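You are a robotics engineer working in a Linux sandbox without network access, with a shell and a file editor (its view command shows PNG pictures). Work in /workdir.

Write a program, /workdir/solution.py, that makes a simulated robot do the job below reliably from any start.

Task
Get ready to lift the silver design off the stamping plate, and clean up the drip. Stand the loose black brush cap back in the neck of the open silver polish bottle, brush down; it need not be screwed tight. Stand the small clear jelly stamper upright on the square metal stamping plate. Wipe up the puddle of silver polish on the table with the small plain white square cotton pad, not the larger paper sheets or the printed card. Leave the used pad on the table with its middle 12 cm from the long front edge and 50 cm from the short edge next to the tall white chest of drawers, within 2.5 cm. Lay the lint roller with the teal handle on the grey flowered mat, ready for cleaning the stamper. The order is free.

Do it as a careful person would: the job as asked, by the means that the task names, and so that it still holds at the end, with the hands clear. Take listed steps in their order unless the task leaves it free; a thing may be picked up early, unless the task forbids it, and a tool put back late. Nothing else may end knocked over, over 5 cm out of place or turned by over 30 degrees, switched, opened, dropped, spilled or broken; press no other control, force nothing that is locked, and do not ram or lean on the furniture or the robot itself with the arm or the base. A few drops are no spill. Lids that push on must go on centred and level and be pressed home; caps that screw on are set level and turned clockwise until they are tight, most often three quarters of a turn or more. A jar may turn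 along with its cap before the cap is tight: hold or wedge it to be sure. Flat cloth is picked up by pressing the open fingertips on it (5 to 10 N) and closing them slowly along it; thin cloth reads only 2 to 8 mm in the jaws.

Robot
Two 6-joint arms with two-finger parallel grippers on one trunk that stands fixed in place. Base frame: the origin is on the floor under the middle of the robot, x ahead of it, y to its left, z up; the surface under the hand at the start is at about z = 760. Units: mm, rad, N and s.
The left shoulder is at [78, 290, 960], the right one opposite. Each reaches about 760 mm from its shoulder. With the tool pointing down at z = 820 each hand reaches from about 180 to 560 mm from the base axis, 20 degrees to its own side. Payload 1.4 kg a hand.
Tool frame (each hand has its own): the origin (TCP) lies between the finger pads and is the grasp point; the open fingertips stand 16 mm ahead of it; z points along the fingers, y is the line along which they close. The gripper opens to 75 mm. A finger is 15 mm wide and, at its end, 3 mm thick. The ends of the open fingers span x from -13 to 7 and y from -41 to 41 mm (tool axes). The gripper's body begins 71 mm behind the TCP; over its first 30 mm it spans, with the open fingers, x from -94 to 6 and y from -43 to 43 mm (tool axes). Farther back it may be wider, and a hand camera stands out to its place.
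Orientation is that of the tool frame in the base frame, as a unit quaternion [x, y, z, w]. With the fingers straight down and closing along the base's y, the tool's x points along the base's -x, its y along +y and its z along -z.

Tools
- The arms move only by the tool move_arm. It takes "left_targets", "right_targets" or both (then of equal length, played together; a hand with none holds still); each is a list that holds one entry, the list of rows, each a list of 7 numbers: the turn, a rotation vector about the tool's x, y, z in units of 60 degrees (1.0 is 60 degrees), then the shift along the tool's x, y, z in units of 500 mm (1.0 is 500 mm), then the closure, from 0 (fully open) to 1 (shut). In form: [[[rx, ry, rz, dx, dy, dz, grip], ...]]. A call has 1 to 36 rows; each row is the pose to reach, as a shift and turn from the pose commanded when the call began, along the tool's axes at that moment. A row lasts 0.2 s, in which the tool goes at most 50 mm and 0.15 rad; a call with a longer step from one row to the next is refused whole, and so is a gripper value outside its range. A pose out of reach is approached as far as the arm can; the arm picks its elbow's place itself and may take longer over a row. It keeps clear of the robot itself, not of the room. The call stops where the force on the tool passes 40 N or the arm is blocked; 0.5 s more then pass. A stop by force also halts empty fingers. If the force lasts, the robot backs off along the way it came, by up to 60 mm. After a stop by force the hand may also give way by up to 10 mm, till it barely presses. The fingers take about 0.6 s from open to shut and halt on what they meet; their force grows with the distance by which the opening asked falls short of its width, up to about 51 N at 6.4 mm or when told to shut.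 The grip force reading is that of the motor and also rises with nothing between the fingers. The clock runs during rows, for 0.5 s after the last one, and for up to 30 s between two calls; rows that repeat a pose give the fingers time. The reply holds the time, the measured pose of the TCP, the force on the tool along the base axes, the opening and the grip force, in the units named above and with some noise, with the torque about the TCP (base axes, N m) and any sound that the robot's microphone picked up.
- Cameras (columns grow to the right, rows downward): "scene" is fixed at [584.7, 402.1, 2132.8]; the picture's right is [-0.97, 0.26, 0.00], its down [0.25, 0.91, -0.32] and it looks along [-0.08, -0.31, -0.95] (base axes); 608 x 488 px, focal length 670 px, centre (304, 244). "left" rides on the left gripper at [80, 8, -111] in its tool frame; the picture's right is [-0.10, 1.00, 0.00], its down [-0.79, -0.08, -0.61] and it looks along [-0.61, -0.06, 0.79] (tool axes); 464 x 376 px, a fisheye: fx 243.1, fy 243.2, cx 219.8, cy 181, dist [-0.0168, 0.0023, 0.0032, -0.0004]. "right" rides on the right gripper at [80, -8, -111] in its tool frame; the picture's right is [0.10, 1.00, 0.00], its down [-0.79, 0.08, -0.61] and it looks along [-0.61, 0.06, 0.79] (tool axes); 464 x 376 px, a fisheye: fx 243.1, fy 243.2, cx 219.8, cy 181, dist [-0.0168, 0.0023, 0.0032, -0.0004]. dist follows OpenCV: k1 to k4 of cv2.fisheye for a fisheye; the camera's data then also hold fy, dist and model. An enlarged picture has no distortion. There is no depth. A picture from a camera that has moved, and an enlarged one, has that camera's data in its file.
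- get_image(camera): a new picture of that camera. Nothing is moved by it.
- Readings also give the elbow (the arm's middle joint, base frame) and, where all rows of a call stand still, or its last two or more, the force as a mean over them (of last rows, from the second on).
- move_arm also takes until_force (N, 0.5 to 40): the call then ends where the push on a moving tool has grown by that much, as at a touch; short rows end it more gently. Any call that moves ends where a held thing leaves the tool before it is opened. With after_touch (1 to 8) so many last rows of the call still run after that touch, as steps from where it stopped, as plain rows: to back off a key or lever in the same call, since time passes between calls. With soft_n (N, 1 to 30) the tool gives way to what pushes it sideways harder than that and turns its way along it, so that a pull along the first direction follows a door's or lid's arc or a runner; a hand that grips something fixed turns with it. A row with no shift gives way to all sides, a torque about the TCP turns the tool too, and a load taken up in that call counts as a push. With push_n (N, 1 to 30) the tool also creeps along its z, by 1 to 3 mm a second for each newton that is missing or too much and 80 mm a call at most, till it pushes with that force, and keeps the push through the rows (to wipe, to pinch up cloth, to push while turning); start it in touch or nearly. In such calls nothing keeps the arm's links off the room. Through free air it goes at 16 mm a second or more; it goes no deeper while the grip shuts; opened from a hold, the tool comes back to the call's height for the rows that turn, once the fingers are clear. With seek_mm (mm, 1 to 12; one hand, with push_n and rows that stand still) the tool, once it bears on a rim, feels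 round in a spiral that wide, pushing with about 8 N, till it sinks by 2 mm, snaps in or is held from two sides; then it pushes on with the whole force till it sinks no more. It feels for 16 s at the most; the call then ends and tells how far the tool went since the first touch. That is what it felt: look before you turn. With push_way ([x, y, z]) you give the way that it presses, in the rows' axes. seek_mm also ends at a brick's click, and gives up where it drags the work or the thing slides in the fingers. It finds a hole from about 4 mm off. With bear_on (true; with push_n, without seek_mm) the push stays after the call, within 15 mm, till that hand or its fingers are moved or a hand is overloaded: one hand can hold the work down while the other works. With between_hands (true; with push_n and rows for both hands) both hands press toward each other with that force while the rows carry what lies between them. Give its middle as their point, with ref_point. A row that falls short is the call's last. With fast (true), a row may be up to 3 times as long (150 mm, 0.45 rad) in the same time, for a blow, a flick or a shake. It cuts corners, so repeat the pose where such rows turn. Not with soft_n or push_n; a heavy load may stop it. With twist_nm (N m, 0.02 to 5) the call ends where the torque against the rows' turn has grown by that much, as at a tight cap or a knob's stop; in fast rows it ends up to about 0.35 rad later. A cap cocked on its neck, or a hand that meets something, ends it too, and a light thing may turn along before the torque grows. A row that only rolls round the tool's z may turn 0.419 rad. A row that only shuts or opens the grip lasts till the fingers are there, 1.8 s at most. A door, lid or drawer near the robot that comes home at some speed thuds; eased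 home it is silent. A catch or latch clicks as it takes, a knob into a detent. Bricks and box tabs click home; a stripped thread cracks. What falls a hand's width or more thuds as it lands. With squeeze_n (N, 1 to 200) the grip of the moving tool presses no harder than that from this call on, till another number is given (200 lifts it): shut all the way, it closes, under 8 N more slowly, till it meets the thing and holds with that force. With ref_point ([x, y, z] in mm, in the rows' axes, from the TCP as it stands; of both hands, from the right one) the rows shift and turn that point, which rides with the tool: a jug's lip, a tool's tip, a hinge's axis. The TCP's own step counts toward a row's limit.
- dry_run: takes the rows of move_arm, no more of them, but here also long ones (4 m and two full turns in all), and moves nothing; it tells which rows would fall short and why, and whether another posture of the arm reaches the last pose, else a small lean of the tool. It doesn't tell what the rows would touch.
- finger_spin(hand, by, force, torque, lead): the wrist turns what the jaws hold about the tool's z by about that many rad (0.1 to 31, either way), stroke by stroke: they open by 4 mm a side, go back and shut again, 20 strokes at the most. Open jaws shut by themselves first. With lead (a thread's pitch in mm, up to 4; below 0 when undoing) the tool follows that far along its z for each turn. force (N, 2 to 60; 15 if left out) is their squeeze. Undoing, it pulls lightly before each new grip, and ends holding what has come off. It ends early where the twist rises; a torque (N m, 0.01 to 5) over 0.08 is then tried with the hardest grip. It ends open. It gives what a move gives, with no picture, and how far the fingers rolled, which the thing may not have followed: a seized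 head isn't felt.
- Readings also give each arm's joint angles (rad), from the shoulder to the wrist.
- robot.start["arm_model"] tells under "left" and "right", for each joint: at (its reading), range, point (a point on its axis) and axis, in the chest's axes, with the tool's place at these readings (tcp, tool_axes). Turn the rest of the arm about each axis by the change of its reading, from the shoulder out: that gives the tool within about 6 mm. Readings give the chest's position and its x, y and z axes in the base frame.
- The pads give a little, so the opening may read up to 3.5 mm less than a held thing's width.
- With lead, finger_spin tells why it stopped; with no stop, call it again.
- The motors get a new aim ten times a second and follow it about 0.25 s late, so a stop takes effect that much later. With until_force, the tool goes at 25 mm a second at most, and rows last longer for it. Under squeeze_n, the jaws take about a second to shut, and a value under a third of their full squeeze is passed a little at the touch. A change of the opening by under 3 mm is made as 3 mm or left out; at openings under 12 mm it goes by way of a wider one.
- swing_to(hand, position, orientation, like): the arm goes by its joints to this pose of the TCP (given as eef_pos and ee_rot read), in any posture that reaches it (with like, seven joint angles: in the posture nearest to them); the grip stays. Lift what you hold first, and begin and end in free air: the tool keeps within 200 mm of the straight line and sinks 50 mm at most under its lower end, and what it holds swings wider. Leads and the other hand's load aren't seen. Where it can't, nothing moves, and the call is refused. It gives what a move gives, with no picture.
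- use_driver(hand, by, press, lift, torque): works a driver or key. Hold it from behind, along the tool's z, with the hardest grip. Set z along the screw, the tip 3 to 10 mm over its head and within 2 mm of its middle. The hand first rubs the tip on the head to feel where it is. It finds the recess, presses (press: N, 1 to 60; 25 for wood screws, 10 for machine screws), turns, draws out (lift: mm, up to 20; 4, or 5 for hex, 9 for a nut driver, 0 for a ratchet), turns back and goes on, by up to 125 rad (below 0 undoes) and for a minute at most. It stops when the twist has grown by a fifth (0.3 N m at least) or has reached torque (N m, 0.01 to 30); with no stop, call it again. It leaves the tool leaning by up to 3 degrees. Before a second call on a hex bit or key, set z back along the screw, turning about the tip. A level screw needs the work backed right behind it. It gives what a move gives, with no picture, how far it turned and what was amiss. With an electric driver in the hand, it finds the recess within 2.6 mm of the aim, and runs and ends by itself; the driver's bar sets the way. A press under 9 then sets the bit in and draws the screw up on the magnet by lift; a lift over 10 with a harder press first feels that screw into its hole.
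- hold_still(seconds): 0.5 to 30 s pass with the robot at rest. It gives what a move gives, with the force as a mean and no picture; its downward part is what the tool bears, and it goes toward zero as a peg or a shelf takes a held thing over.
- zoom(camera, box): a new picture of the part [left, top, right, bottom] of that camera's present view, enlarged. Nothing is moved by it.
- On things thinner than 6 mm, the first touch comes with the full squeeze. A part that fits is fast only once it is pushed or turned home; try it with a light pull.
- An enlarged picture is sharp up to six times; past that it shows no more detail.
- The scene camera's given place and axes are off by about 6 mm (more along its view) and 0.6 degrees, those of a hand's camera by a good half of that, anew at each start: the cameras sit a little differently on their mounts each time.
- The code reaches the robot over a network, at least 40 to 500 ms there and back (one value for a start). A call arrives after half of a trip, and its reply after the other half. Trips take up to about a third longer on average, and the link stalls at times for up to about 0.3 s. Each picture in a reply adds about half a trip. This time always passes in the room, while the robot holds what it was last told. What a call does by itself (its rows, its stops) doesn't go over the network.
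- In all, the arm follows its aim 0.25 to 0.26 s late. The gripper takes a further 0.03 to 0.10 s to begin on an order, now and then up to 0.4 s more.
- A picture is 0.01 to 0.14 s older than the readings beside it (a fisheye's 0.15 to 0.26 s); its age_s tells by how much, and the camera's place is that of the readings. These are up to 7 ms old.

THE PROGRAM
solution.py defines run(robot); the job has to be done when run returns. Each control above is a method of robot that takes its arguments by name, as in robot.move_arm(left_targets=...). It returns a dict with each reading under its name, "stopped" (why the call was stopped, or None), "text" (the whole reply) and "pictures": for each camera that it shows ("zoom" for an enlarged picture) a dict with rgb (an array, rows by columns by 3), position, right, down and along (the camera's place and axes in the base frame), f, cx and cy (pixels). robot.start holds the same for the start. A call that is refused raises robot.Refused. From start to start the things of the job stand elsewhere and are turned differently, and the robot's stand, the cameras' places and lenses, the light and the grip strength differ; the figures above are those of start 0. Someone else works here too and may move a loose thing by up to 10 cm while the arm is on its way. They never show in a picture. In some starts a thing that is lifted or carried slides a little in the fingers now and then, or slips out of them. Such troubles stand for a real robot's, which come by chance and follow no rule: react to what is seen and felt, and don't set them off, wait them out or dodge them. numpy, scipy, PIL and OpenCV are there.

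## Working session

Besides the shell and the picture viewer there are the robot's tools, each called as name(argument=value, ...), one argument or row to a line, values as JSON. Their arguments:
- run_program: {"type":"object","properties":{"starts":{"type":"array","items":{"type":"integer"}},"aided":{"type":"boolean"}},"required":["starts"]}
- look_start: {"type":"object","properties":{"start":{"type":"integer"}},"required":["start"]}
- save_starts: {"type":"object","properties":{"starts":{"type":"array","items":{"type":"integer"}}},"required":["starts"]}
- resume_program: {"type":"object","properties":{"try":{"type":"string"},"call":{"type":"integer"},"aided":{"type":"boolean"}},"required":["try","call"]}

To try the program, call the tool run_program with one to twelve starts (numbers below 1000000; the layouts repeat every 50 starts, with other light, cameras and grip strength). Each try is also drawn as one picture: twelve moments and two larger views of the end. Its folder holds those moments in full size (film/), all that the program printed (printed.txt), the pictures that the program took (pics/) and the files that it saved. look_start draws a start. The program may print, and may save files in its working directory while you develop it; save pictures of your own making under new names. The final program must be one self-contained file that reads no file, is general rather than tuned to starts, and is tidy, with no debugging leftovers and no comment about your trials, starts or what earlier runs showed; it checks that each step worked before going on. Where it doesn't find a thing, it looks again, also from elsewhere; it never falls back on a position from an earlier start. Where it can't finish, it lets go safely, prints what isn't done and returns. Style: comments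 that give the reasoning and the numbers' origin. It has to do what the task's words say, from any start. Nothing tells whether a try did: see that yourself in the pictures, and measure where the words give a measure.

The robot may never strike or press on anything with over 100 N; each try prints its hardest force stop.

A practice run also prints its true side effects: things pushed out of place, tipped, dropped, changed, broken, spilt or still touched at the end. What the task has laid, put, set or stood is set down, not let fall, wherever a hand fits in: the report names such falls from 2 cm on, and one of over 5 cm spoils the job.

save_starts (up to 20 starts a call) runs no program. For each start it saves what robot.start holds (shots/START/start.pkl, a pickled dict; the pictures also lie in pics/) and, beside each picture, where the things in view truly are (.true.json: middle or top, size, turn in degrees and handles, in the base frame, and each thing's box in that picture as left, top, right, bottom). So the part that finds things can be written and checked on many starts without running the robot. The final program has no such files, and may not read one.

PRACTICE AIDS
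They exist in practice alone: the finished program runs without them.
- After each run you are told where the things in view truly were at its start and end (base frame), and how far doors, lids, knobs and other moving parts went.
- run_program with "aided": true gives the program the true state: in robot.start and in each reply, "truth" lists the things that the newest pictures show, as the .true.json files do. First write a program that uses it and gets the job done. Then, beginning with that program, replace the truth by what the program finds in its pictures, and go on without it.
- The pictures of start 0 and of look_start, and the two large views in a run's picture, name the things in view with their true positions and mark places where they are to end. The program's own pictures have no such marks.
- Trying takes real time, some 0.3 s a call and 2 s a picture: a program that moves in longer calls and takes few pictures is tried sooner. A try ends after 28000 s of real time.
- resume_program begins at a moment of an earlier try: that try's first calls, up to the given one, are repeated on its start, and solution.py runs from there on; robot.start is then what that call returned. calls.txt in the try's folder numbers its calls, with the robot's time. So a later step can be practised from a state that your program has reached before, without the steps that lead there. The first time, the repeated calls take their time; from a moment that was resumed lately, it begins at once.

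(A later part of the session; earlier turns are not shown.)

View /workdir/v/b.png

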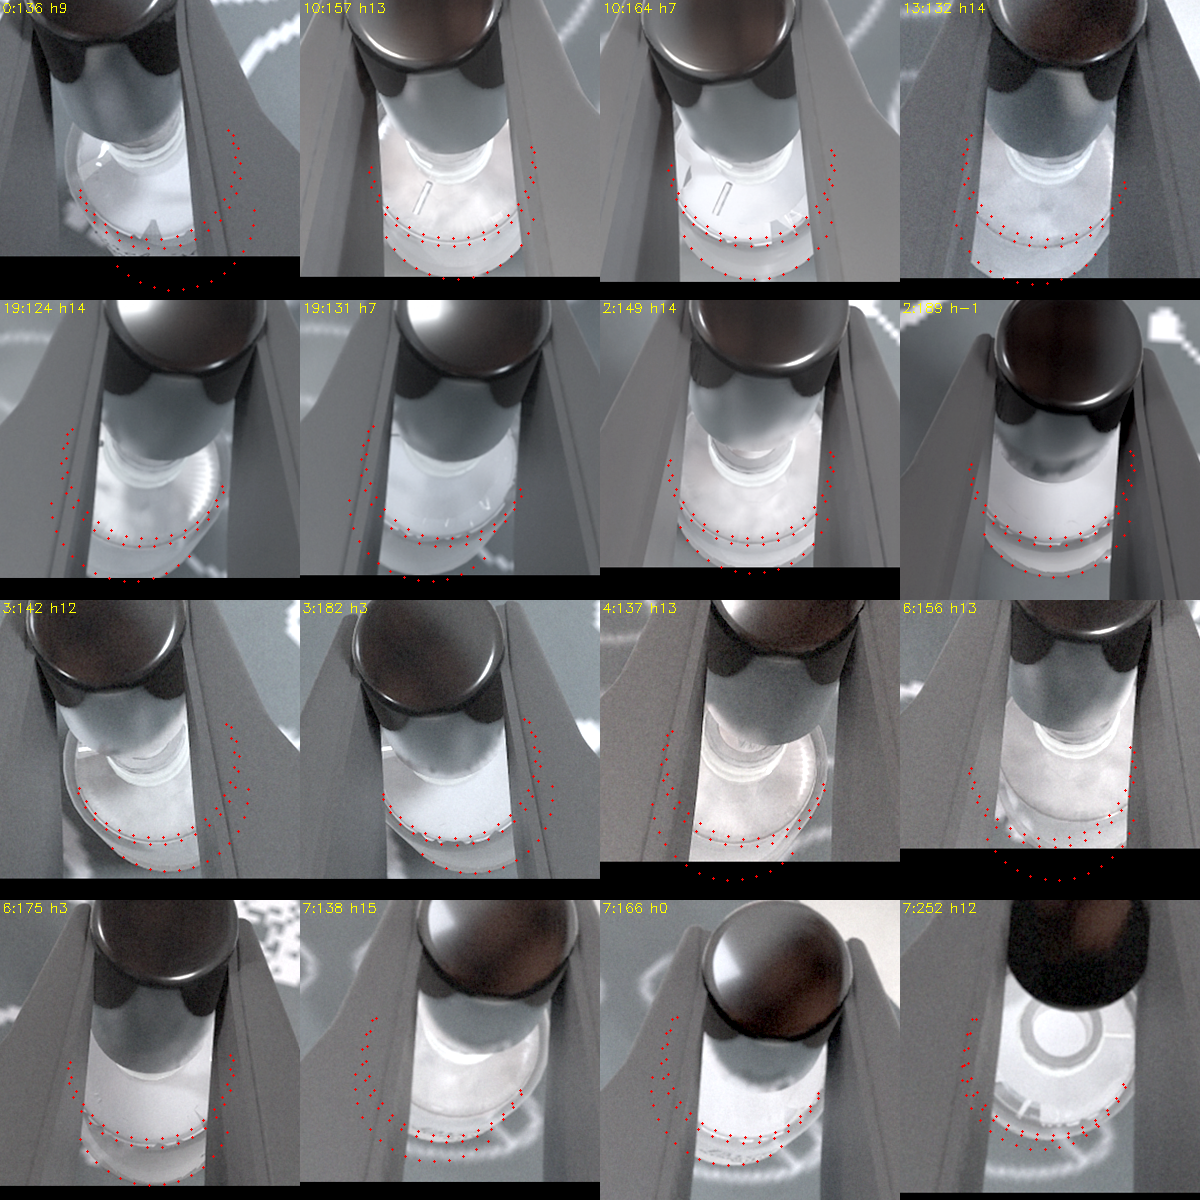

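```bash
cd /workdir && cat > t69.py <<'EOF'
from capd import *
from collections import defaultdict
out=defaultdict(list)
for v in D:
    if v.tag!='grip' or v.run<'048': continue
    e=v.extra;p,R=e['pose'];g=e['grip'];pt=lambda s:p+R@((M.CapErrand.TOP+[s,0,0]-g[0])@g[1])
    t=e['truth'].get('polish brush cap');b=np.array(e['truth']['silver stamping polish']['centre'])
    C=dev.calls(v.run) if v.run not in out else C;out[v.run]
    L=[t for t in C[e['n']][2]['truth'] if t['name']=='polish brush cap' and 'centre' in t];t=min(L,key=lambda t:np.linalg.norm(np.subtract(t['centre'],pt(30.5))))
    if t['tilt']>8 or np.linalg.norm(t['centre']-pt(30.5))>25: continue
    axis=M.unit(pt(32)-pt(0));start=pt(.8);along=M.unit(start-v.C);side=M.unit(np.cross(along,M.UP));ways=np.array([side,np.cross(along,side),along]);x=np.zeros(3)
    for blur,reach,step,h in ((.5,[3,3,8],[.6,.6,4],0),(.15,[.6,.6,6],[.15,.15,1],2)):
        E=M.Edges(v,max(1.2,blur*v.f[0]/130));x,s=M.search(lambda x:E.score([M.arc(start+x@ways,axis,8.0,v.C)]),x,reach,step,h)
    tz=t['centre'][2]+30.2;out[v.run].append((pt(0)[2]-tz,(start+x@ways)[2]+.8-tz,s))
for r,a in out.items(): a=np.array(a);print(r,'now',a[:,0].round(1),'ring',a[:,1].round(1),a[:,2].min().round(2))
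EOF
python t69.py
```

```text
048_start0 now [ 0.3  0.4  1.2  0.7  1.   0.6 -1.5 -1.6 -2.  -1.4] ring [ 0.3  0.1  0.9  0.3  0.6  0.3 -0.4  0.2 -0.1  0.8] 0.76
048_start10 now [-0.7 -0.3 -0.3 -1.  -1.4 -2.4 -2.6] ring [-1.4 -0.8 -1.4 -5.9 -6.2 -6.3 -1.9] 0.67
048_start13 now [-2.1 -2.2 -1.4 -0.6 -0.4] ring [-2.4 -2.7 -1.  -0.4 -6.6] 0.65
048_start19 now [ 1.8 -1.4 -1.1 -1.1 -1.3 -1.2 -1.9] ring [ -3.  -10.6  -1.4  -1.1  -1.5  -1.2  -2.3] 0.7
048_start2 now [-0.5 -1.7 -1.3  0.1  0.4  0.9 -2.1] ring [-6.  -4.5 -4.2 -6.4 -6.1  0.9 -8.2] 0.46
048_start3 now [-1.4 -0.8 -0.9 -1.1 -0.7 -2.8 -1.9] ring [-1.2 -5.4 -1.4 -1.5 -1.  -4.2 -1.7] 0.69
048_start4 now [-0.2 -0.  -0.7 -1.9 -2.3 -2.5] ring [-10.5  -8.7  -9.2  -3.3  -9.4  -2.5] 0.58
048_start6 now [2.4 2.8 2.3 2.9 2.3 2.7] ring [-6.2 -6.4 -6.9 -5.7 -6.7 -6.1] 0.67
048_start7 now [-2.9 -2.9 -3.5 -4.  -3.5 -3.5] ring [-4.9 -1.6 -2.1 -4.5 -3.9 -5.4] 0.6
048_start8 now [-0.8 -0.4 -0.7 -1.  -0.8 -1.2 -1.2] ring [-5.9 -5.4 -6.  -5.8 -5.4 -5.4 -5.3] 0.69
```

```bash
cd /workdir && cat > t70.py <<'EOF'
from capd import *
def samples():
  S=[];last=None
  for v in D:
    if v.tag!='grip' or v.run<'048': continue
    e=v.extra;p,R=e['pose'];g=e['grip'];pt=lambda s:p+R@((M.CapErrand.TOP+[s,0,0]-g[0])@g[1])
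    if last!=v.run: C=dev.calls(v.run);last=v.run
    L=[t for t in C[e['n']][2]['truth'] if t['name']=='polish brush cap' and 'centre' in t];t=min(L,key=lambda t:np.linalg.norm(np.subtract(t['centre'],pt(30.5))))
    if t['tilt']>8 or np.linalg.norm(t['centre']-pt(30.5))>25: continue
    axis=M.unit(pt(32)-pt(0));top=pt(0);al=M.unit(top-v.C);top=top+al*(t['centre'][2]+29.7-top[2])/al[2]
    if abs(np.degrees(np.arccos(-axis[2]))-t['tilt'])>2: continue
    S.append((v,top,axis))
  return S
if __name__=='__main__':
  S=samples();print(len(S))
  rs=np.arange(6,9.6,.04);ss=np.arange(-3,6,.1);ims=[]
  E=[M.Edges(v,max(1.2,.15*v.f[0]/140)) for v,_,_ in S]
  def smap(v,e,top,axis,a,b):
    ring=M.arc(np.zeros(3),axis,1.,v.C-top,a,b,9)
    return e.score([top+ss[:,None,None,None]*axis+rs[None,:,None,None]*ring])
  for secs in ([(-.5,.5)],[(.6,1.2),(-1.2,-.6)],[(1.25,1.9),(-1.9,-1.25)],[(2,2.6),(-2.6,-2)],[(2.64,3.64)]):
    ims.append(np.mean([np.mean([smap(v,e,t,a,*s) for s in secs],0) for (v,t,a),e in zip(S,E)],0))
  ims.append(np.mean(ims,0));out=[]
  for m in ims:
    im=cv2.applyColorMap(np.uint8(np.clip(m,0,1)*255),cv2.COLORMAP_TURBO)[...,::-1];im=np.ascontiguousarray(cv2.resize(im,None,fx=3,fy=3,interpolation=cv2.INTER_NEAREST))
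    for r in (7,8,9): cv2.putText(im,'|%d'%r,(int((r-6)*75),265),0,.4,(255,255,255))
    for z in range(-2,6,2): cv2.putText(im,'-%d'%z,(0,int((z+3)*30)+4),0,.4,(255,255,255))
    out.append(im)
  out+=[crop(v,t,[],v.run[9:],12,270) for v,t,a in S[3::11][:6]]
  show(out,4)
EOF
python t70.py
```

```text
64
```

View /workdir/v/b.png

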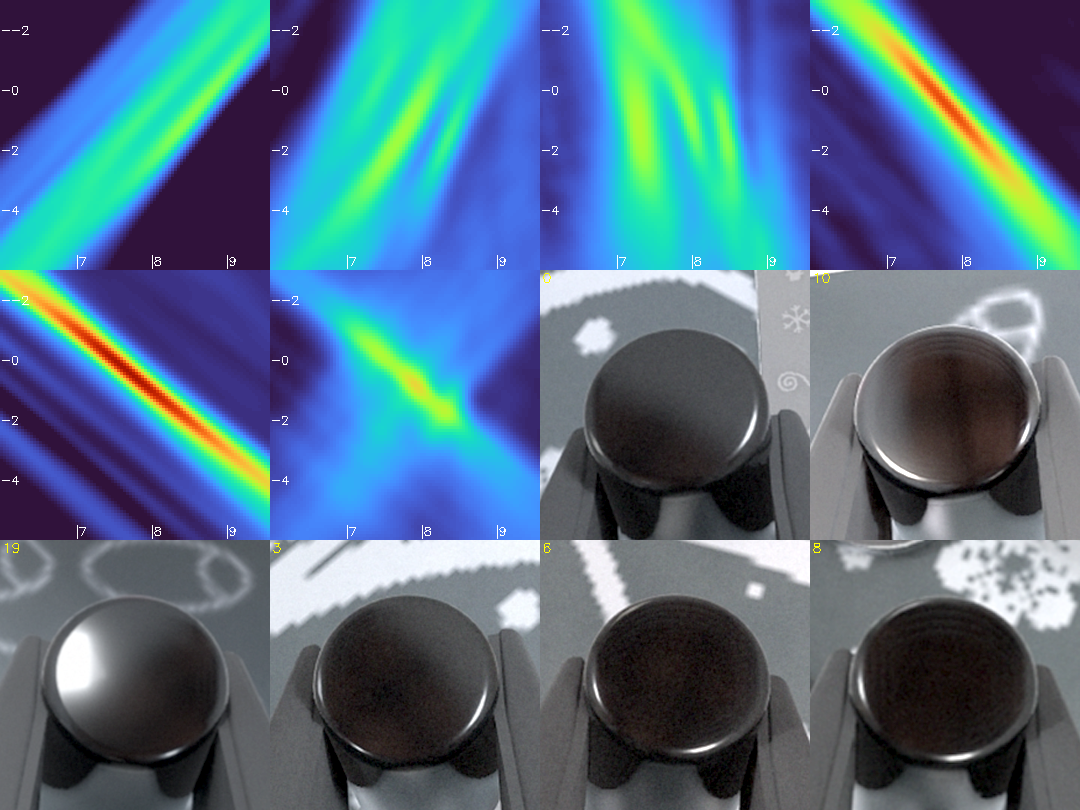

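```bash
cd /workdir && cat > t71.py <<'EOF'
from t67 import *
FULL=[[4.125,808.5,-np.pi,np.pi],[5.625,808.5,-np.pi,np.pi],[5.9,805.7,-2.2,2.2],[4.,797.4,1.9,4.4],[12.1,789.5,-np.pi,np.pi],[13.6,791.5,1.4,4.9],[13.5,761.5,-1.2,1.2]]
S.R=FULL;G=[(v,e,*S.fit(v,v.extra['x0'],9)) for v,e in zip(F,E)];G=[g for g in G if g[3]>.35]
for r,zs in ((5.6,np.arange(793,810,.5)),(6.2,np.arange(793,810,.5)),(12.1,np.arange(780,796,.5)),(12.8,np.arange(780,796,.5)),(13.6,np.arange(780,796,.5)),(13.2,np.arange(758,768,.5)),(13.6,np.arange(758,768,.5))):
    sc=np.array([np.mean([e.score([M.arc(M.lifted(x,z),M.UP,r,v.C,-1.2,1.2,17)]) for v,e,x,s in G]) for z in zs])
    print(r,[(zs[i],round(sc[i],2)) for i in range(1,len(zs)-1) if sc[i]>=max(sc[i-1],sc[i+1]) and sc[i]>.25])
EOF
python t71.py | sed 's/np.float[0-9]*//g'
```

```text
5.6 [((796.0), (0.35)), ((804.5), (0.63)), ((809.0), (0.45))]
6.2 [((800.0), (0.37)), ((808.0), (0.55))]
12.1 [((782.0), (0.29)), ((790.0), (0.42))]
12.8 [((787.0), (0.33)), ((795.0), (0.41))]
13.6 []
13.2 []
13.6 [((762.0), (0.64))]
```

```bash
cd /workdir && cat > t72.py <<'EOF'
from t67 import *
FULL=[[4.125,808.5,-np.pi,np.pi],[5.625,808.5,-np.pi,np.pi],[5.9,805.7,-2.2,2.2],[4.,797.4,1.9,4.4],[12.1,789.5,-np.pi,np.pi],[13.6,791.5,1.4,4.9],[13.5,761.5,-1.2,1.2]]
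class N2(M.Upright):
    def lines(s,x,eye): return [M.arc(M.lifted(x,z),M.UP,r,eye,-b,b,n) for r,z,b,n in s.R]
T=N2('n',None,.3,[(13.75,0)],[])
VAR={'A':[(12.1,789.5,1.0,17),(12.7,786.8,1.0,17),(13.55,761.8,1.0,21)],
'B':[(12.1,789.5,1.0,17),(12.7,786.8,1.0,17),(13.55,761.8,1.0,21),(5.9,805.7,1.1,9),(5.9,798.2,1.1,9)],
'C':[(12.1,789.5,1.5,21),(13.55,761.8,1.2,21),(5.9,805.7,1.1,9),(5.9,798.2,1.1,9)],
'D':[(12.1,789.5,1.3,17),(12.7,786.8,1.3,17),(13.55,761.8,1.2,25),(5.9,798.2,1.1,9)]}
ref={}
for v in D:
    if v.run<'048': continue
    if v.tag=='fit':
        S.R=FULL;x,s=S.fit(v,v.extra['x0'],3)
        if s>.35: ref[v.run]=x;T0=None
    elif v.run in ref:
        e=v.extra;p,Rr=e['pose'];g=e['grip'];mouth=p+Rr@((M.CapErrand.TOP+[32,0,0]-g[0])@g[1]);h=mouth[2]-808.5
        tb=np.array(e['truth']['silver stamping polish']['centre']);T0=tb if T0 is None else T0
        if h>26 or tb[2]>786 or e['n']>200: continue
        inside=(v.inset(M.arc(M.at_height(ref[v.run],762),M.UP,13.5,v.C,-1,1,21))>4).mean()
        o=f"{v.run[4:]:8s}{e['n']} h {h:2.0f} foot {inside:.1f} true {(tb-T0)[:2]}"
        for k,T.R in VAR.items(): x,s=T.fit(v,ref[v.run],3);o+=f' | {x[0]-ref[v.run][0]:4.1f} {x[1]-ref[v.run][1]:4.1f} {s:.2f}'
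        print(o)
EOF
python t72.py
```

```text
start0  129 h 21 foot 0.1 true [0. 0.] | -0.5  1.6 0.16 | -0.1  1.2 0.24 | -0.1  0.4 0.26 | -0.3  1.7 0.20
start0  136 h  9 foot 0.2 true [0. 0.] | -1.1 -0.6 0.16 | -0.1  0.5 0.21 |  1.6  2.7 0.20 | -1.1 -0.9 0.17
start10 150 h 24 foot 0.3 true [0. 0.] | -0.3  0.1 0.39 | -0.3  0.1 0.44 | -0.2  0.1 0.42 | -0.3  0.1 0.40
start10 157 h 13 foot 0.7 true [0. 0.] | -0.5  0.3 0.64 | -0.5  0.3 0.64 | -0.5  0.3 0.62 | -0.5  0.3 0.57
start10 164 h  7 foot 1.0 true [-1.  1.] | -1.5  0.5 0.56 | -1.6  0.6 0.54 | -1.6  0.6 0.50 | -1.6  0.6 0.53
start13 125 h 23 foot 0.2 true [0. 0.] | -0.1 -0.9 0.27 | -0.1 -0.9 0.40 | -0.3 -0.8 0.40 | -0.2 -0.9 0.35
start13 132 h 14 foot 0.4 true [0. 0.] |  0.0 -1.0 0.33 |  0.0 -0.9 0.40 | -0.2 -0.7 0.43 | -0.2 -1.0 0.38
start19 117 h 25 foot 0.2 true [0. 0.] |  0.6  0.4 0.28 |  0.5  0.3 0.38 |  0.3  0.1 0.37 |  0.2 -0.9 0.26
start19 124 h 14 foot 0.4 true [0. 0.] |  0.2 -1.0 0.23 |  1.1 -2.1 0.22 |  1.2 -2.0 0.25 |  0.3  0.2 0.30
start19 131 h  7 foot 0.6 true [-1. -1.] | -0.6 -0.8 0.36 | -0.6 -0.8 0.40 | -0.6 -0.8 0.39 | -0.6 -0.9 0.38
start2  142 h 24 foot 0.4 true [ 0. -1.] |  0.0 -1.3 0.45 |  0.0 -1.2 0.51 |  0.0 -1.2 0.55 |  0.0 -1.3 0.46
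start2  149 h 14 foot 0.6 true [ 0. -1.] | -0.8 -0.5 0.50 | -0.1 -1.1 0.57 | -0.1 -1.1 0.62 | -0.1 -1.1 0.54
start2  189 h -1 foot 1.0 true [-1.  2.] | -1.9  3.1 0.46 | -1.9  3.1 0.42 | -1.2  2.5 0.46 | -1.1  2.5 0.50
start3  135 h 24 foot 0.7 true [0. 0.] |  0.3 -0.2 0.45 |  0.2 -0.1 0.54 |  0.2 -0.1 0.61 |  0.2 -0.1 0.54
start3  142 h 12 foot 1.0 true [0. 0.] |  0.3  0.0 0.43 |  0.3  0.1 0.49 |  0.2  0.1 0.51 |  0.3  0.0 0.47
start3  182 h  3 foot 1.0 true [-1. -1.] | -1.7 -0.5 0.41 | -1.7 -0.5 0.38 | -1.8 -0.4 0.36 | -1.6 -0.6 0.38
start4  130 h 25 foot 0.1 true [0. 0.] |  0.4 -0.2 0.25 |  0.4  0.0 0.31 |  0.2  0.1 0.36 |  0.2  0.1 0.25
start4  137 h 13 foot 0.2 true [ 0. -1.] | -0.7 -0.3 0.22 | -0.3 -1.3 0.29 | -0.3 -1.2 0.28 | -1.1 -1.2 0.23
start6  149 h 23 foot 0.1 true [0. 0.] | -0.3  0.9 0.24 | -0.2  0.2 0.35 | -0.2  0.1 0.38 | -0.3  0.1 0.28
start6  156 h 13 foot 0.4 true [0. 0.] | -0.3  0.8 0.23 | -0.4  0.1 0.39 | -0.4  0.1 0.38 | -1.0  0.4 0.22
start6  175 h  3 foot 0.7 true [0. 0.] | -0.1 -0.1 0.51 | -0.1 -0.1 0.42 | -0.2 -0.1 0.34 | -0.1 -0.1 0.40
start7  131 h 20 foot 1.0 true [0. 0.] | -0.7  3.7 0.26 |  0.4  0.2 0.44 |  0.4  0.2 0.50 |  0.4  0.2 0.44
start7  138 h 15 foot 1.0 true [0. 0.] | -1.8  2.2 0.22 |  0.4  0.2 0.43 |  0.4  0.2 0.49 | -0.7  4.0 0.22
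start7  166 h  0 foot 1.0 true [0. 0.] |  0.2  0.3 0.48 |  0.2  0.3 0.43 |  0.2  0.3 0.42 |  0.2  0.3 0.46
start8  144 h 23 foot 0.3 true [0. 0.] | -0.3 -0.2 0.42 | -0.3 -0.2 0.46 | -0.2 -0.3 0.46 | -0.2 -0.2 0.45
start8  151 h 13 foot 0.6 true [0. 0.] | -0.4 -0.1 0.48 | -0.3 -0.1 0.51 | -0.2 -0.2 0.54 | -0.3 -0.1 0.50
start8  170 h  1 foot 1.0 true [-1. -2.] | -1.7 -1.7 0.53 | -1.7 -1.7 0.46 | -1.6 -1.8 0.43 | -1.7 -1.7 0.39
```

```bash
cd /workdir && cat > t73.py <<'EOF'
from capd import *
import re
from scipy.spatial.transform import Rotation
class N2(M.Upright):
    def lines(s,x,eye): return [M.arc(M.lifted(x,z),M.UP,r,eye,-b,b,n) for r,z,b,n in s.R]
T=N2('n',None,.3,[(13.75,0)],[]);T.R=[(12.1,789.5,1.5,21),(13.55,761.8,1.2,21),(5.9,805.7,1.1,9),(5.9,798.2,1.1,9)]
ims=[]
for run in sorted({v.run for v in D if v.run>'048'}):
    n=int(re.search(r'\[(\d+)\]  TOP',open(f'runs/{run}/log.txt').read()).group(1));C=dev.calls(run)
    g=[v for v in D if v.run==run and v.tag=='grip' and v.extra['n']<n][-1]
    a=M.View(list(dev.reply(run,g.extra['n'],C)['pictures'].values())[0]);b=M.View(list(dev.reply(run,n,C)['pictures'].values())[0])
    dR=g.R@a.R.T;v=b.placed(g.C+dR@(b.C-a.C),dR@b.R);x0=g.extra['bottle']
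    x,s=T.fit(v,x0,4);bot=x if s>.3 else x0
    def lines(d):
        top=M.lifted(bot+d,M.SEATED_Z+5*(np.linalg.norm(d,axis=-1)>6));axis=M.unit(M.at_height(bot,M.NECK_Z)+.12*M.lifted(d,0)-top)
        return [M.arc(top+.8*axis,axis,8.,v.C)]+M.flanks(top+3*axis,top+32*axis,8.15,v.C,7)
    d=np.zeros(2)
    for blur,reach,step in ((.5,16,.6),(.15,.6,.15)):
        E=M.Edges(v,max(1.2,blur*v.f[0]/130));d,q=M.search(lambda d:E.score(lines(d)),d,[reach]*2,[step]*2)
        if blur==.5:
            G=np.stack(M.combinations(np.arange(-16,16,.6),np.arange(-16,16,.6)),-1);sc=E.score(lines(G));sec=sc[np.linalg.norm(G-d,axis=1)>4].max();q0=q
    print(run,f'bottle {x-x0} {s:.2f} lean {d} {np.linalg.norm(d):.1f} q {q:.2f} coarse {q0:.2f} second {sec:.2f}')
    ims.append(crop(v,M.at_height(bot,820),lines(d)+T.lines(bot,v.C),run[9:],26))
show(ims)
EOF
python t73.py
```

```text
048_start0 bottle [-0.4 -0.5] 0.37 lean [ 0.   -0.15] 0.2 q 0.78 coarse 0.96 second 0.57
048_start10 bottle [0.1 0.4] 0.57 lean [-0.15  0.3 ] 0.3 q 0.83 coarse 1.03 second 0.49
048_start13 bottle [-0.6  0.6] 0.36 lean [ 3.  10.2] 10.6 q 0.53 coarse 0.44 second 0.37
048_start19 bottle [-1.2 -0.4] 0.30 lean [ 5.1 11.1] 12.2 q 0.84 coarse 0.81 second 0.36
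048_start2 bottle [-0.5  4.5] 0.45 lean [ 0.15 -0.45] 0.5 q 0.65 coarse 0.95 second 0.49
048_start3 bottle [-2.3  0.1] 0.33 lean [ 0.15 -0.45] 0.5 q 0.74 coarse 1.02 second 0.42
048_start4 bottle [-0.5  2.4] 0.32 lean [-0.15  0.  ] 0.1 q 0.88 coarse 0.67 second 0.47
048_start6 bottle [ 0.7 -1.2] 0.36 lean [-0.45  0.6 ] 0.7 q 0.60 coarse 0.80 second 0.42
048_start7 bottle [-1.3  4.9] 0.25 lean [-2.55 15.3 ] 15.5 q 0.77 coarse 0.63 second 0.37
048_start8 bottle [-2.2  0.8] 0.28 lean [ 6.9 -9. ] 11.3 q 0.84 coarse 0.81 second 0.31
```

View /workdir/v/b.png

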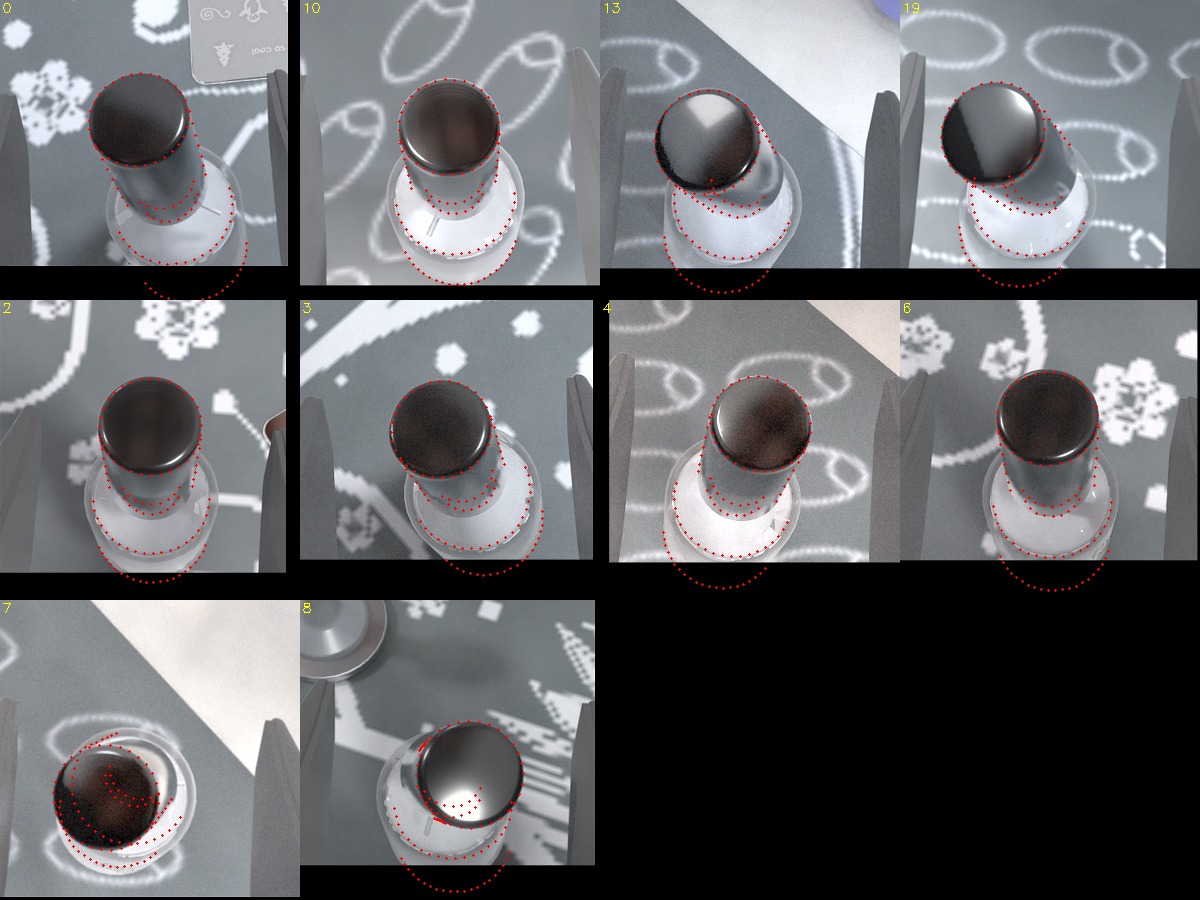

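```bash
cd /workdir && cat > /tmp/e4.py <<'EOF'
import sys; sys.path.insert(0,'/workdir')
from ed import *
cut('e_things.py','class Neck(Upright):','class Square(Shape):','''class Glass(Shape):
    """The open bottle as a hand camera sees it, slantwise; arcs are (radius, z, first and last angle, points)."""

    radius = 13.75

    def __init__(self, least_close, arcs):
        super().__init__("the open bottle", None, least_close)
        self.arcs = arcs

    def lines(self, x, eye):
        return [arc(lifted(x, z), UP, radius, eye, *span) for radius, z, *span in self.arcs]


''')
cut('e_things.py','BODY = [(12.75','CAPPED = Upright','''RIM, BODY = [(4.125, NECK_Z), (5.625, NECK_Z)], [(12.75, 787), (13.75, 762.25)]
FOOT = (13.5, 761.7, -1.2, 1.2, 17)
# The rim, the thread, the lower end of the bore, the polish, the shoulder; and what the cap leaves in sight.
NECK = Glass(0.33, RIM + [(5.9, 805.7, -2.2, 2.2, 24), (4.0, 797.4, 1.9, 4.4, 14), (12.1, 789.5),
                          (13.6, 791.5, 1.4, 4.9, 19), FOOT])
UNDER_CAP = Glass(0.32, [(5.9, 805.7, -1.1, 1.1, 9), (5.9, 798.2, -1.1, 1.1, 9), (12.1, 789.5, -1.5, 1.5, 21), FOOT])
BOTTLE = Upright("the open bottle", 0.42, 0.3, RIM + BODY, [(14, 795), (7, NECK_Z)])
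''')
sub('e_things.py','LyingCap("the brush cap", 0.55','LyingCap("the brush cap", 0.6')
sub('g_errand.py','SHAPE, OPENING, SQUEEZE, WIDTH, PARTING, PLUMB = CAP, 28.0, 20, (12, 19), 40.0, 46.0\n','SHAPE, OPENING, SQUEEZE, WIDTH, PLUMB = CAP, 28.0, 20, (12, 19), 46.0\n    DOUBT = (0.05, 0.05, 0.15, 0.25)  # its mouth shows against the bottle\'s many rings\n')
sub('g_errand.py','''    TOP = np.array([-CAP.radius, 0, CAP.z])
''','''    TOP = np.array([-CAP.radius, 0, CAP.z])
    lean = None  # once it is let go, how far its top is off the bottle's axis
''')
cut('g_errand.py','    def steer(self, s, height, beyond=0.0):',None,'''    def steer(self, s, height, off):
        """Moves that point to a height over the rim, and off its middle; returns the miss."""
        return self.arm.nudge(at_height(self.bottle + off, NECK_Z + height), self.point(s))

    def bottle_outline(self):
        return np.concatenate(NECK.lines(self.bottle, self.arm.camera().C))

    def follow_bottle(self, view, shape, reach):
        place, score = shape.fit(view, self.bottle, reach)
        if score > shape.least_close:
            self.bottle = place
        return score > shape.least_close

    def sight_bottle(self):
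        """The neck shows between the fingers while the cap hangs beyond it and to the camera's side.

        Cap and neck are seen in one picture, so that the camera's own errors drop out.
        """
        arm = self.arm
        self.away = unit(self.bottle - arm.camera().C[:2])
        R = arm.pose()[1]
        R = spin(np.cross(R @ (self.point(1) - self.point(0)), -UP)) @ R
        off = 9 * self.away + 5 * np.sign(arm.mount[0][1]) * R[:2, 1]
        arm.approach(at_height(self.bottle + off, NECK_Z + 22) - R @ self.point(BRUSH_END), R)
        for reach in (4, 8, 12):
            for _ in range(3):
                if np.linalg.norm(self.steer(BRUSH_END, 20, off)[:2]) < 2:
                    break
            if self.follow_bottle(self.look_at_grip(self.bottle_outline()), NECK, reach):
                return
        raise Trouble("the open bottle is not where it was")

    def hover(self, s, off=0.0):
        """Brings the brush's end, or the cap's mouth, to just over the rim. Either has 1.3 mm of play.

        The arm's steps scatter by about as much, so it takes several; it ends after a good one.
        They go down bit by bit, since the shoulder would lag by a centimetre if it had to reverse.
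        Once the stem is in the neck, a wide step shifts the bottle.
        """
        for k, height in enumerate((17, 13, 10, 8, 7.5, 7, 6.5, 6, 5.5, 5, 4.5, 4, 4, 4, 4, 4, 4, 4)):
            self.steer(s, np.clip(self.where(s)[2], 3, height), off)
            if s == CAP_LENGTH:
                self.follow_bottle(self.look_at_grip(self.bottle_outline()), UNDER_CAP, 3)
            x, y, z = self.where(s)
            if z < -4 or (z < 9 and np.linalg.norm(np.subtract((x, y), off)) < 0.4 + 0.025 * k):
                return

    def feed_brush(self):
        """Where it comes to rest on the rim, it is tried nearer and farther; the camera tells that worst."""
        for off in np.outer([0, 1.2, -1.2], self.away):
            self.hover(BRUSH_END, off)
            for _ in range(2):
                if self.steer(BRUSH_END, -6.5, off)[2] < 3.5:
                    break
            self.look_at_grip()
            if self.where(BRUSH_END)[2] < -3:
                return
            self.arm.rise(10)
            self.sight_bottle()
        raise Trouble("the brush does not find the bottle's neck")

    def look_at_lean(self):
        """In its place the cap stands straight. Caught on the rim, its top is 12 mm aside and 5 mm higher."""
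        top = arc(at_height(self.bottle, SEATED_Z), UP, 22, self.arm.camera().C)
        view = self.arm.enlarged(np.concatenate([top, self.bottle_outline()]))
        self.follow_bottle(view, UNDER_CAP, 4)

        def score(lean):
            top = lifted(self.bottle + lean, SEATED_Z + 5 * (np.linalg.norm(lean, axis=-1) > STRAIGHT))
            axis = unit(lifted(self.bottle + lean / 8, NECK_Z) - top)
            return edges.score([arc(top + 0.8 * axis, axis, 8.0, view.C),
                                *flanks(top + 3 * axis, top + CAP_LENGTH * axis, CAP_RADIUS, view.C, 7)])

        lean = np.zeros(2)
        for blur, reach, step in ((0.5, 17, 0.6), (0.15, 0.6, 0.15)):
            edges = Edges(view, max(1.2, blur * view.f[0] / 130))  # blur is in mm
            lean, quality = search(score, lean, [reach] * 2, [step] * 2)
        if quality < 0.35:
            raise Trouble("the brush cap is not to be seen on the bottle")
        self.lean = lean

    def deliver(self):
        """Lets the cap go just over the rim, brush inside; it sinks the last centimetre by itself.

        Pushed down, it would catch on the rim and drag the bottle.
        """
        self.bottle = self.survey[BOTTLE]
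        self.sight_bottle()
        self.feed_brush()
        self.hover(CAP_LENGTH)
        self.let_go()
        self.lean = 12 * self.away  # till it is seen to be straight
        self.look_at_lean()


class CapPinch(CapErrand):
    """Rights a cap that has caught on the rim. It leans to the side to which it is off, so the
    fingers close gently along that line; that slides it over the neck, and it drops home.
    """

    OPENING = 56.0

    def __init__(self, arms, survey, bottle, lean):
        self.bottle, self.lean, self.holding = bottle, lean, False
        azimuth, tilt = combinations(np.radians(np.arange(0, 360, 7.5)), np.radians(np.arange(0, 61, 7.5)))
        R = leaning(azimuth, tilt)
        p = at_height(-unit(lean), SEATED_Z - 8) - R @ [-2, 0, 8]  # the pads' middle, 1 mm past the axis
        poses = compose(frame(bottle), (p, R))
        cost = (heading(azimuth)[:, :2] @ unit(lean) / 0.2) ** 2 + (tilt - 0.4) ** 2
        cost = np.array([cost + stretch(arm, *poses) + crowding(arm, *poses, self.OPENING, survey.obstacles())
                         for arm in arms])
        which, k = np.unravel_index(cost.argmin(), cost.shape)
        self.cost, self.arm, self.grip = cost.min(), arms[which], (p[k], R[k])
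        if not np.isfinite(self.cost):
            raise Trouble("neither arm can get at the leaning brush cap")

    def run(self):
        arm, self.base, planned = self.arm, frame(self.bottle), unit(self.lean)
        self.come_over()
        arm.approach(*self.over(35))
        self.look_at_lean()
        if self.lean @ planned > STRAIGHT:
            self.base = frame(self.bottle)
            arm.approach(*self.over(20))
            arm.settle(self.over(8)[0], (2, 4))
            arm.settle(self.over(0)[0], (1, 3), 5)
            arm.jaws(0, squeeze_n=3)
            arm.jaws(self.OPENING)
            self.look_at_lean()
''')
sub('g_errand.py','''    def take(self):
        arm = self.arm
        arm.swing([arm.aside(300, 400, 0.5), arm.solve(*self.over(130))[0], arm.solve(*self.over(70))[0]],
                  opening=self.OPENING)
        arm.locate()
''','''    def come_over(self):
        arm = self.arm
        arm.swing([arm.aside(300, 400, 0.5), arm.solve(*self.over(130))[0], arm.solve(*self.over(70))[0]],
                  opening=self.OPENING)
        arm.locate()

    def take(self):
        arm = self.arm
        self.come_over()
''')
sub('e_things.py',"RIM, BODY = ","STRAIGHT = 6.0  # the cap's top is nearer than this to the bottle's axis only in its place\nRIM, BODY = ")
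cut('h_job.py','    def cap_is_in(self):','    def stamper_stands(self):','''    def cap_is_in(self):
        return self.survey[CAPPED] is not None and np.linalg.norm(self.lean) < STRAIGHT

    def put_cap_in(self):
        apart = self.survey[CAP] is not None and self.survey[BOTTLE] is not None
        if self.lean is None or apart:
            self.need(CAP, BOTTLE)
            action = CapErrand(self.arms, self.survey)
        else:
            action = CapPinch(self.arms, self.survey, self.left[CAPPED], self.lean)
        try:
            self.perform(action)
        finally:
            if action.lean is not None:
                self.left[CAPPED], self.lean = action.bottle, action.lean

''')
sub('h_job.py','self.survey = self.pad_goal = None','self.survey = self.pad_goal = self.lean = None')
EOF
python /tmp/e4.py; for s in 2 7; do grep -B9 "does not get to" runs/048_start$s/log.txt | cut -c1-170; echo; done; for s in 6 13 3; do grep -E "SURVEY|Could" runs/048_start$s/log.txt | cut -c1-420 | sed 's/scores.*stamper/ SC stamper/' | head -5;  done
```

```text
[243]   approach z 812 [-10.3   7.5 -10.7] 1.2deg
[244]    grip slip [-0.   0.1  0. ] 0.0 q 0.45 w 31.9
[253]    no locate at [663.    2.5 861.8]
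[257]   travelled, height 13 w 31.9
[260]   approach z 811 [ 3.5 -3.1  8.6] 0.2deg
[261]    grip slip [-0.1 -0.1 -0.1] 1.0 q 0.42 w 31.9
[264]   settle x1 z 805 [ 0.3 -2.3  2.6]
[267]   settle x1 z 797 [ 1.6 -1.3  2.3]
[268]   jaws 50.0 49.9
[271] Could not stand the stamper on the plate this time: the left hand does not get to where it is sent

[395]   approach z 796 [ 1.9 -3.1 10.1] 0.3deg
[396]    grip slip [-7.3  0.4  9.2] 3.2 q 0.33 w 14.8
[399]   settle x1 z 801 [ 1.5 -2.   1.3]
[409]   travelled, height 96 w 14.8
[412]   approach z 806 [-0.1 -1.3  4.3] 2.1deg
[413]    grip slip [-0.  -0.1 -0. ] 0.1 q 0.42 w 14.8
[416]   settle x1 z 800 [0.3 0.4 1.9]
[422]   settle x2 z 792 [3.2 0.9 4.2]
[423]   jaws 44.0 43.8
[426] Could not lay the lint roller on the mat this time: the left hand does not get to where it is sent

[58] SURVEY open bottle [-82.2   9.7] | plate [-8.7 11.6 36.8] | brush cap [-20.2 -20.4  25.1] | stamper [ -2.9 103.8] | lint roller [-245.3  343.5 -153.5] | cotton pad [-248.1 -150.6    8. ] stands 3 puddles [1257]  SC stamper 0.41/0.38 roller 0.94/0.29 pad 1.23/0.61 stand 0.83/0.81
[196] SURVEY capped bottle [-82.2   9.8] | plate [-8.9 11.  36.4] | stamper [ -3.  103.8] | lint roller [-245.3  343.5 -153.5] | cotton pad [-248.1 -150.5    8. ] stands 3 puddles [1162]  SC stamper 0.41/0.38 roller 0.94/0.29 pad 1.23/0.61 stand 0.83/0.81
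[252] SURVEY capped bottle [-82.3   9.9] | plate [-9.  10.9 36.6] | lint roller [-245.3  343.6 -153.5] | cotton pad [-248.1 -150.6    8.2] stands 3 puddles [1155]  SC stamper 0.41/0.26 roller 0.95/0.29 pad 1.23/0.61 stand 0.82/0.81
[294] Could not stand the stamper on the plate this time: the stamper is nowhere to be seen
[310] SURVEY capped bottle [-82.3   9.9] | plate [-9.  10.9 36.6] | lint roller [-245.3  343.6 -153.5] | cotton pad [-248.1 -150.5    8. ] stands 3 puddles [1159]  SC stamper 0.41/0.25 rolle
[52] SURVEY open bottle [-100.1 -172.1] | plate [-8.7 11.7 36.8] | brush cap [-20.1 -20.4  25.1] | stamper [ 65.4 106.6] | lint roller [-252.6  280.6 -164.7] | cotton pad [-248.2 -150.     7.7] stands 3 puddles [1277]  SC stamper 0.42/0.38 roller 1.08/0.37 pad 1.31/0.63 stand 0.87/0.84
[165] SURVEY capped bottle [ -99.9 -172. ] | plate [-8.7 11.7 36.8] | stamper [ 65.4 106.6] | lint roller [-252.6  280.7 -164.7] | cotton pad [-248.2 -150.     7.7] stands 3 puddles [1176]  SC stamper 0.42/0.38 roller 1.08/0.37 pad 1.31/0.63 stand 0.86/0.84
[227] SURVEY capped bottle [ -99.9 -172. ] | plate [-8.9 11.1 36.4] | lint roller [-252.6  280.6 -164.7] | cotton pad [-248.2 -150.     7.7] stands 3 puddles [1178]  SC stamper 0.39/0.21 roller 1.08/0.36 pad 1.31/0.64 stand 0.86/0.84
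[265] Could not stand the stamper on the plate this time: the stamper is nowhere to be seen
[278] SURVEY capped bottle [ -99.9 -172. ] | plate [-8.9 11.1 36.4] | lint roller [-252.6  280.6 -164.7] | cotton pad [-248.2 -150.     7.7] stands 3 puddles [1177]  SC stamper 0.38/0.21 rol
[52] SURVEY open bottle [-79.1  30.1] | plate [-8.8 11.7 36.4] | brush cap [-20.5 -20.5  25.1] | stamper [-27.8 101.8] | lint roller [-355.5  262.9  -61.4] | cotton pad [-248.5 -149.7    8. ] stands 3 puddles [1243]  SC stamper 0.39/0.36 roller 0.95/0.31 pad 1.27/0.64 stand 0.84/0.77
[206] SURVEY capped bottle [-81.   29.3] | plate [-7.7 11.8 36.8] | stamper [-27.9 101.8] | lint roller [-356.1  263.1  -61.4] | cotton pad [-249.  -149.5    8. ] stands 3 puddles [1164]  SC stamper 0.44/0.39 roller 0.95/0.32 pad 1.27/0.62 stand 0.91/0.76
[217] Could not stand the stamper on the plate this time: the stamper is not where it was
[233] SURVEY capped bottle [-81.   29.5] | plate [-7.7 11.8 36.8] | stamper [-27.9 101.7] | lint roller [-356.1  263.   -61.4] | cotton pad [-249.  -149.5    8. ] stands 3 puddles [1162]  SC stamper 0.43/0.39 roller 0.96/0.31 pad 1.27/0.62 stand 0.90/0.76
[295] SURVEY capped bottle [-80.9  29.3] | plate [-7.7 11.8 36.8] | stamper [-8.5 10.8] | lint roller [-356.1  263.   -61.4] | cotton pad [-249.  -149.5    8. ] stands 3 puddles [1162]  SC stamper 0.44/0.32 roller 0.96/0.32 pad 1.27/0.62 stand 0.90/0.76
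```

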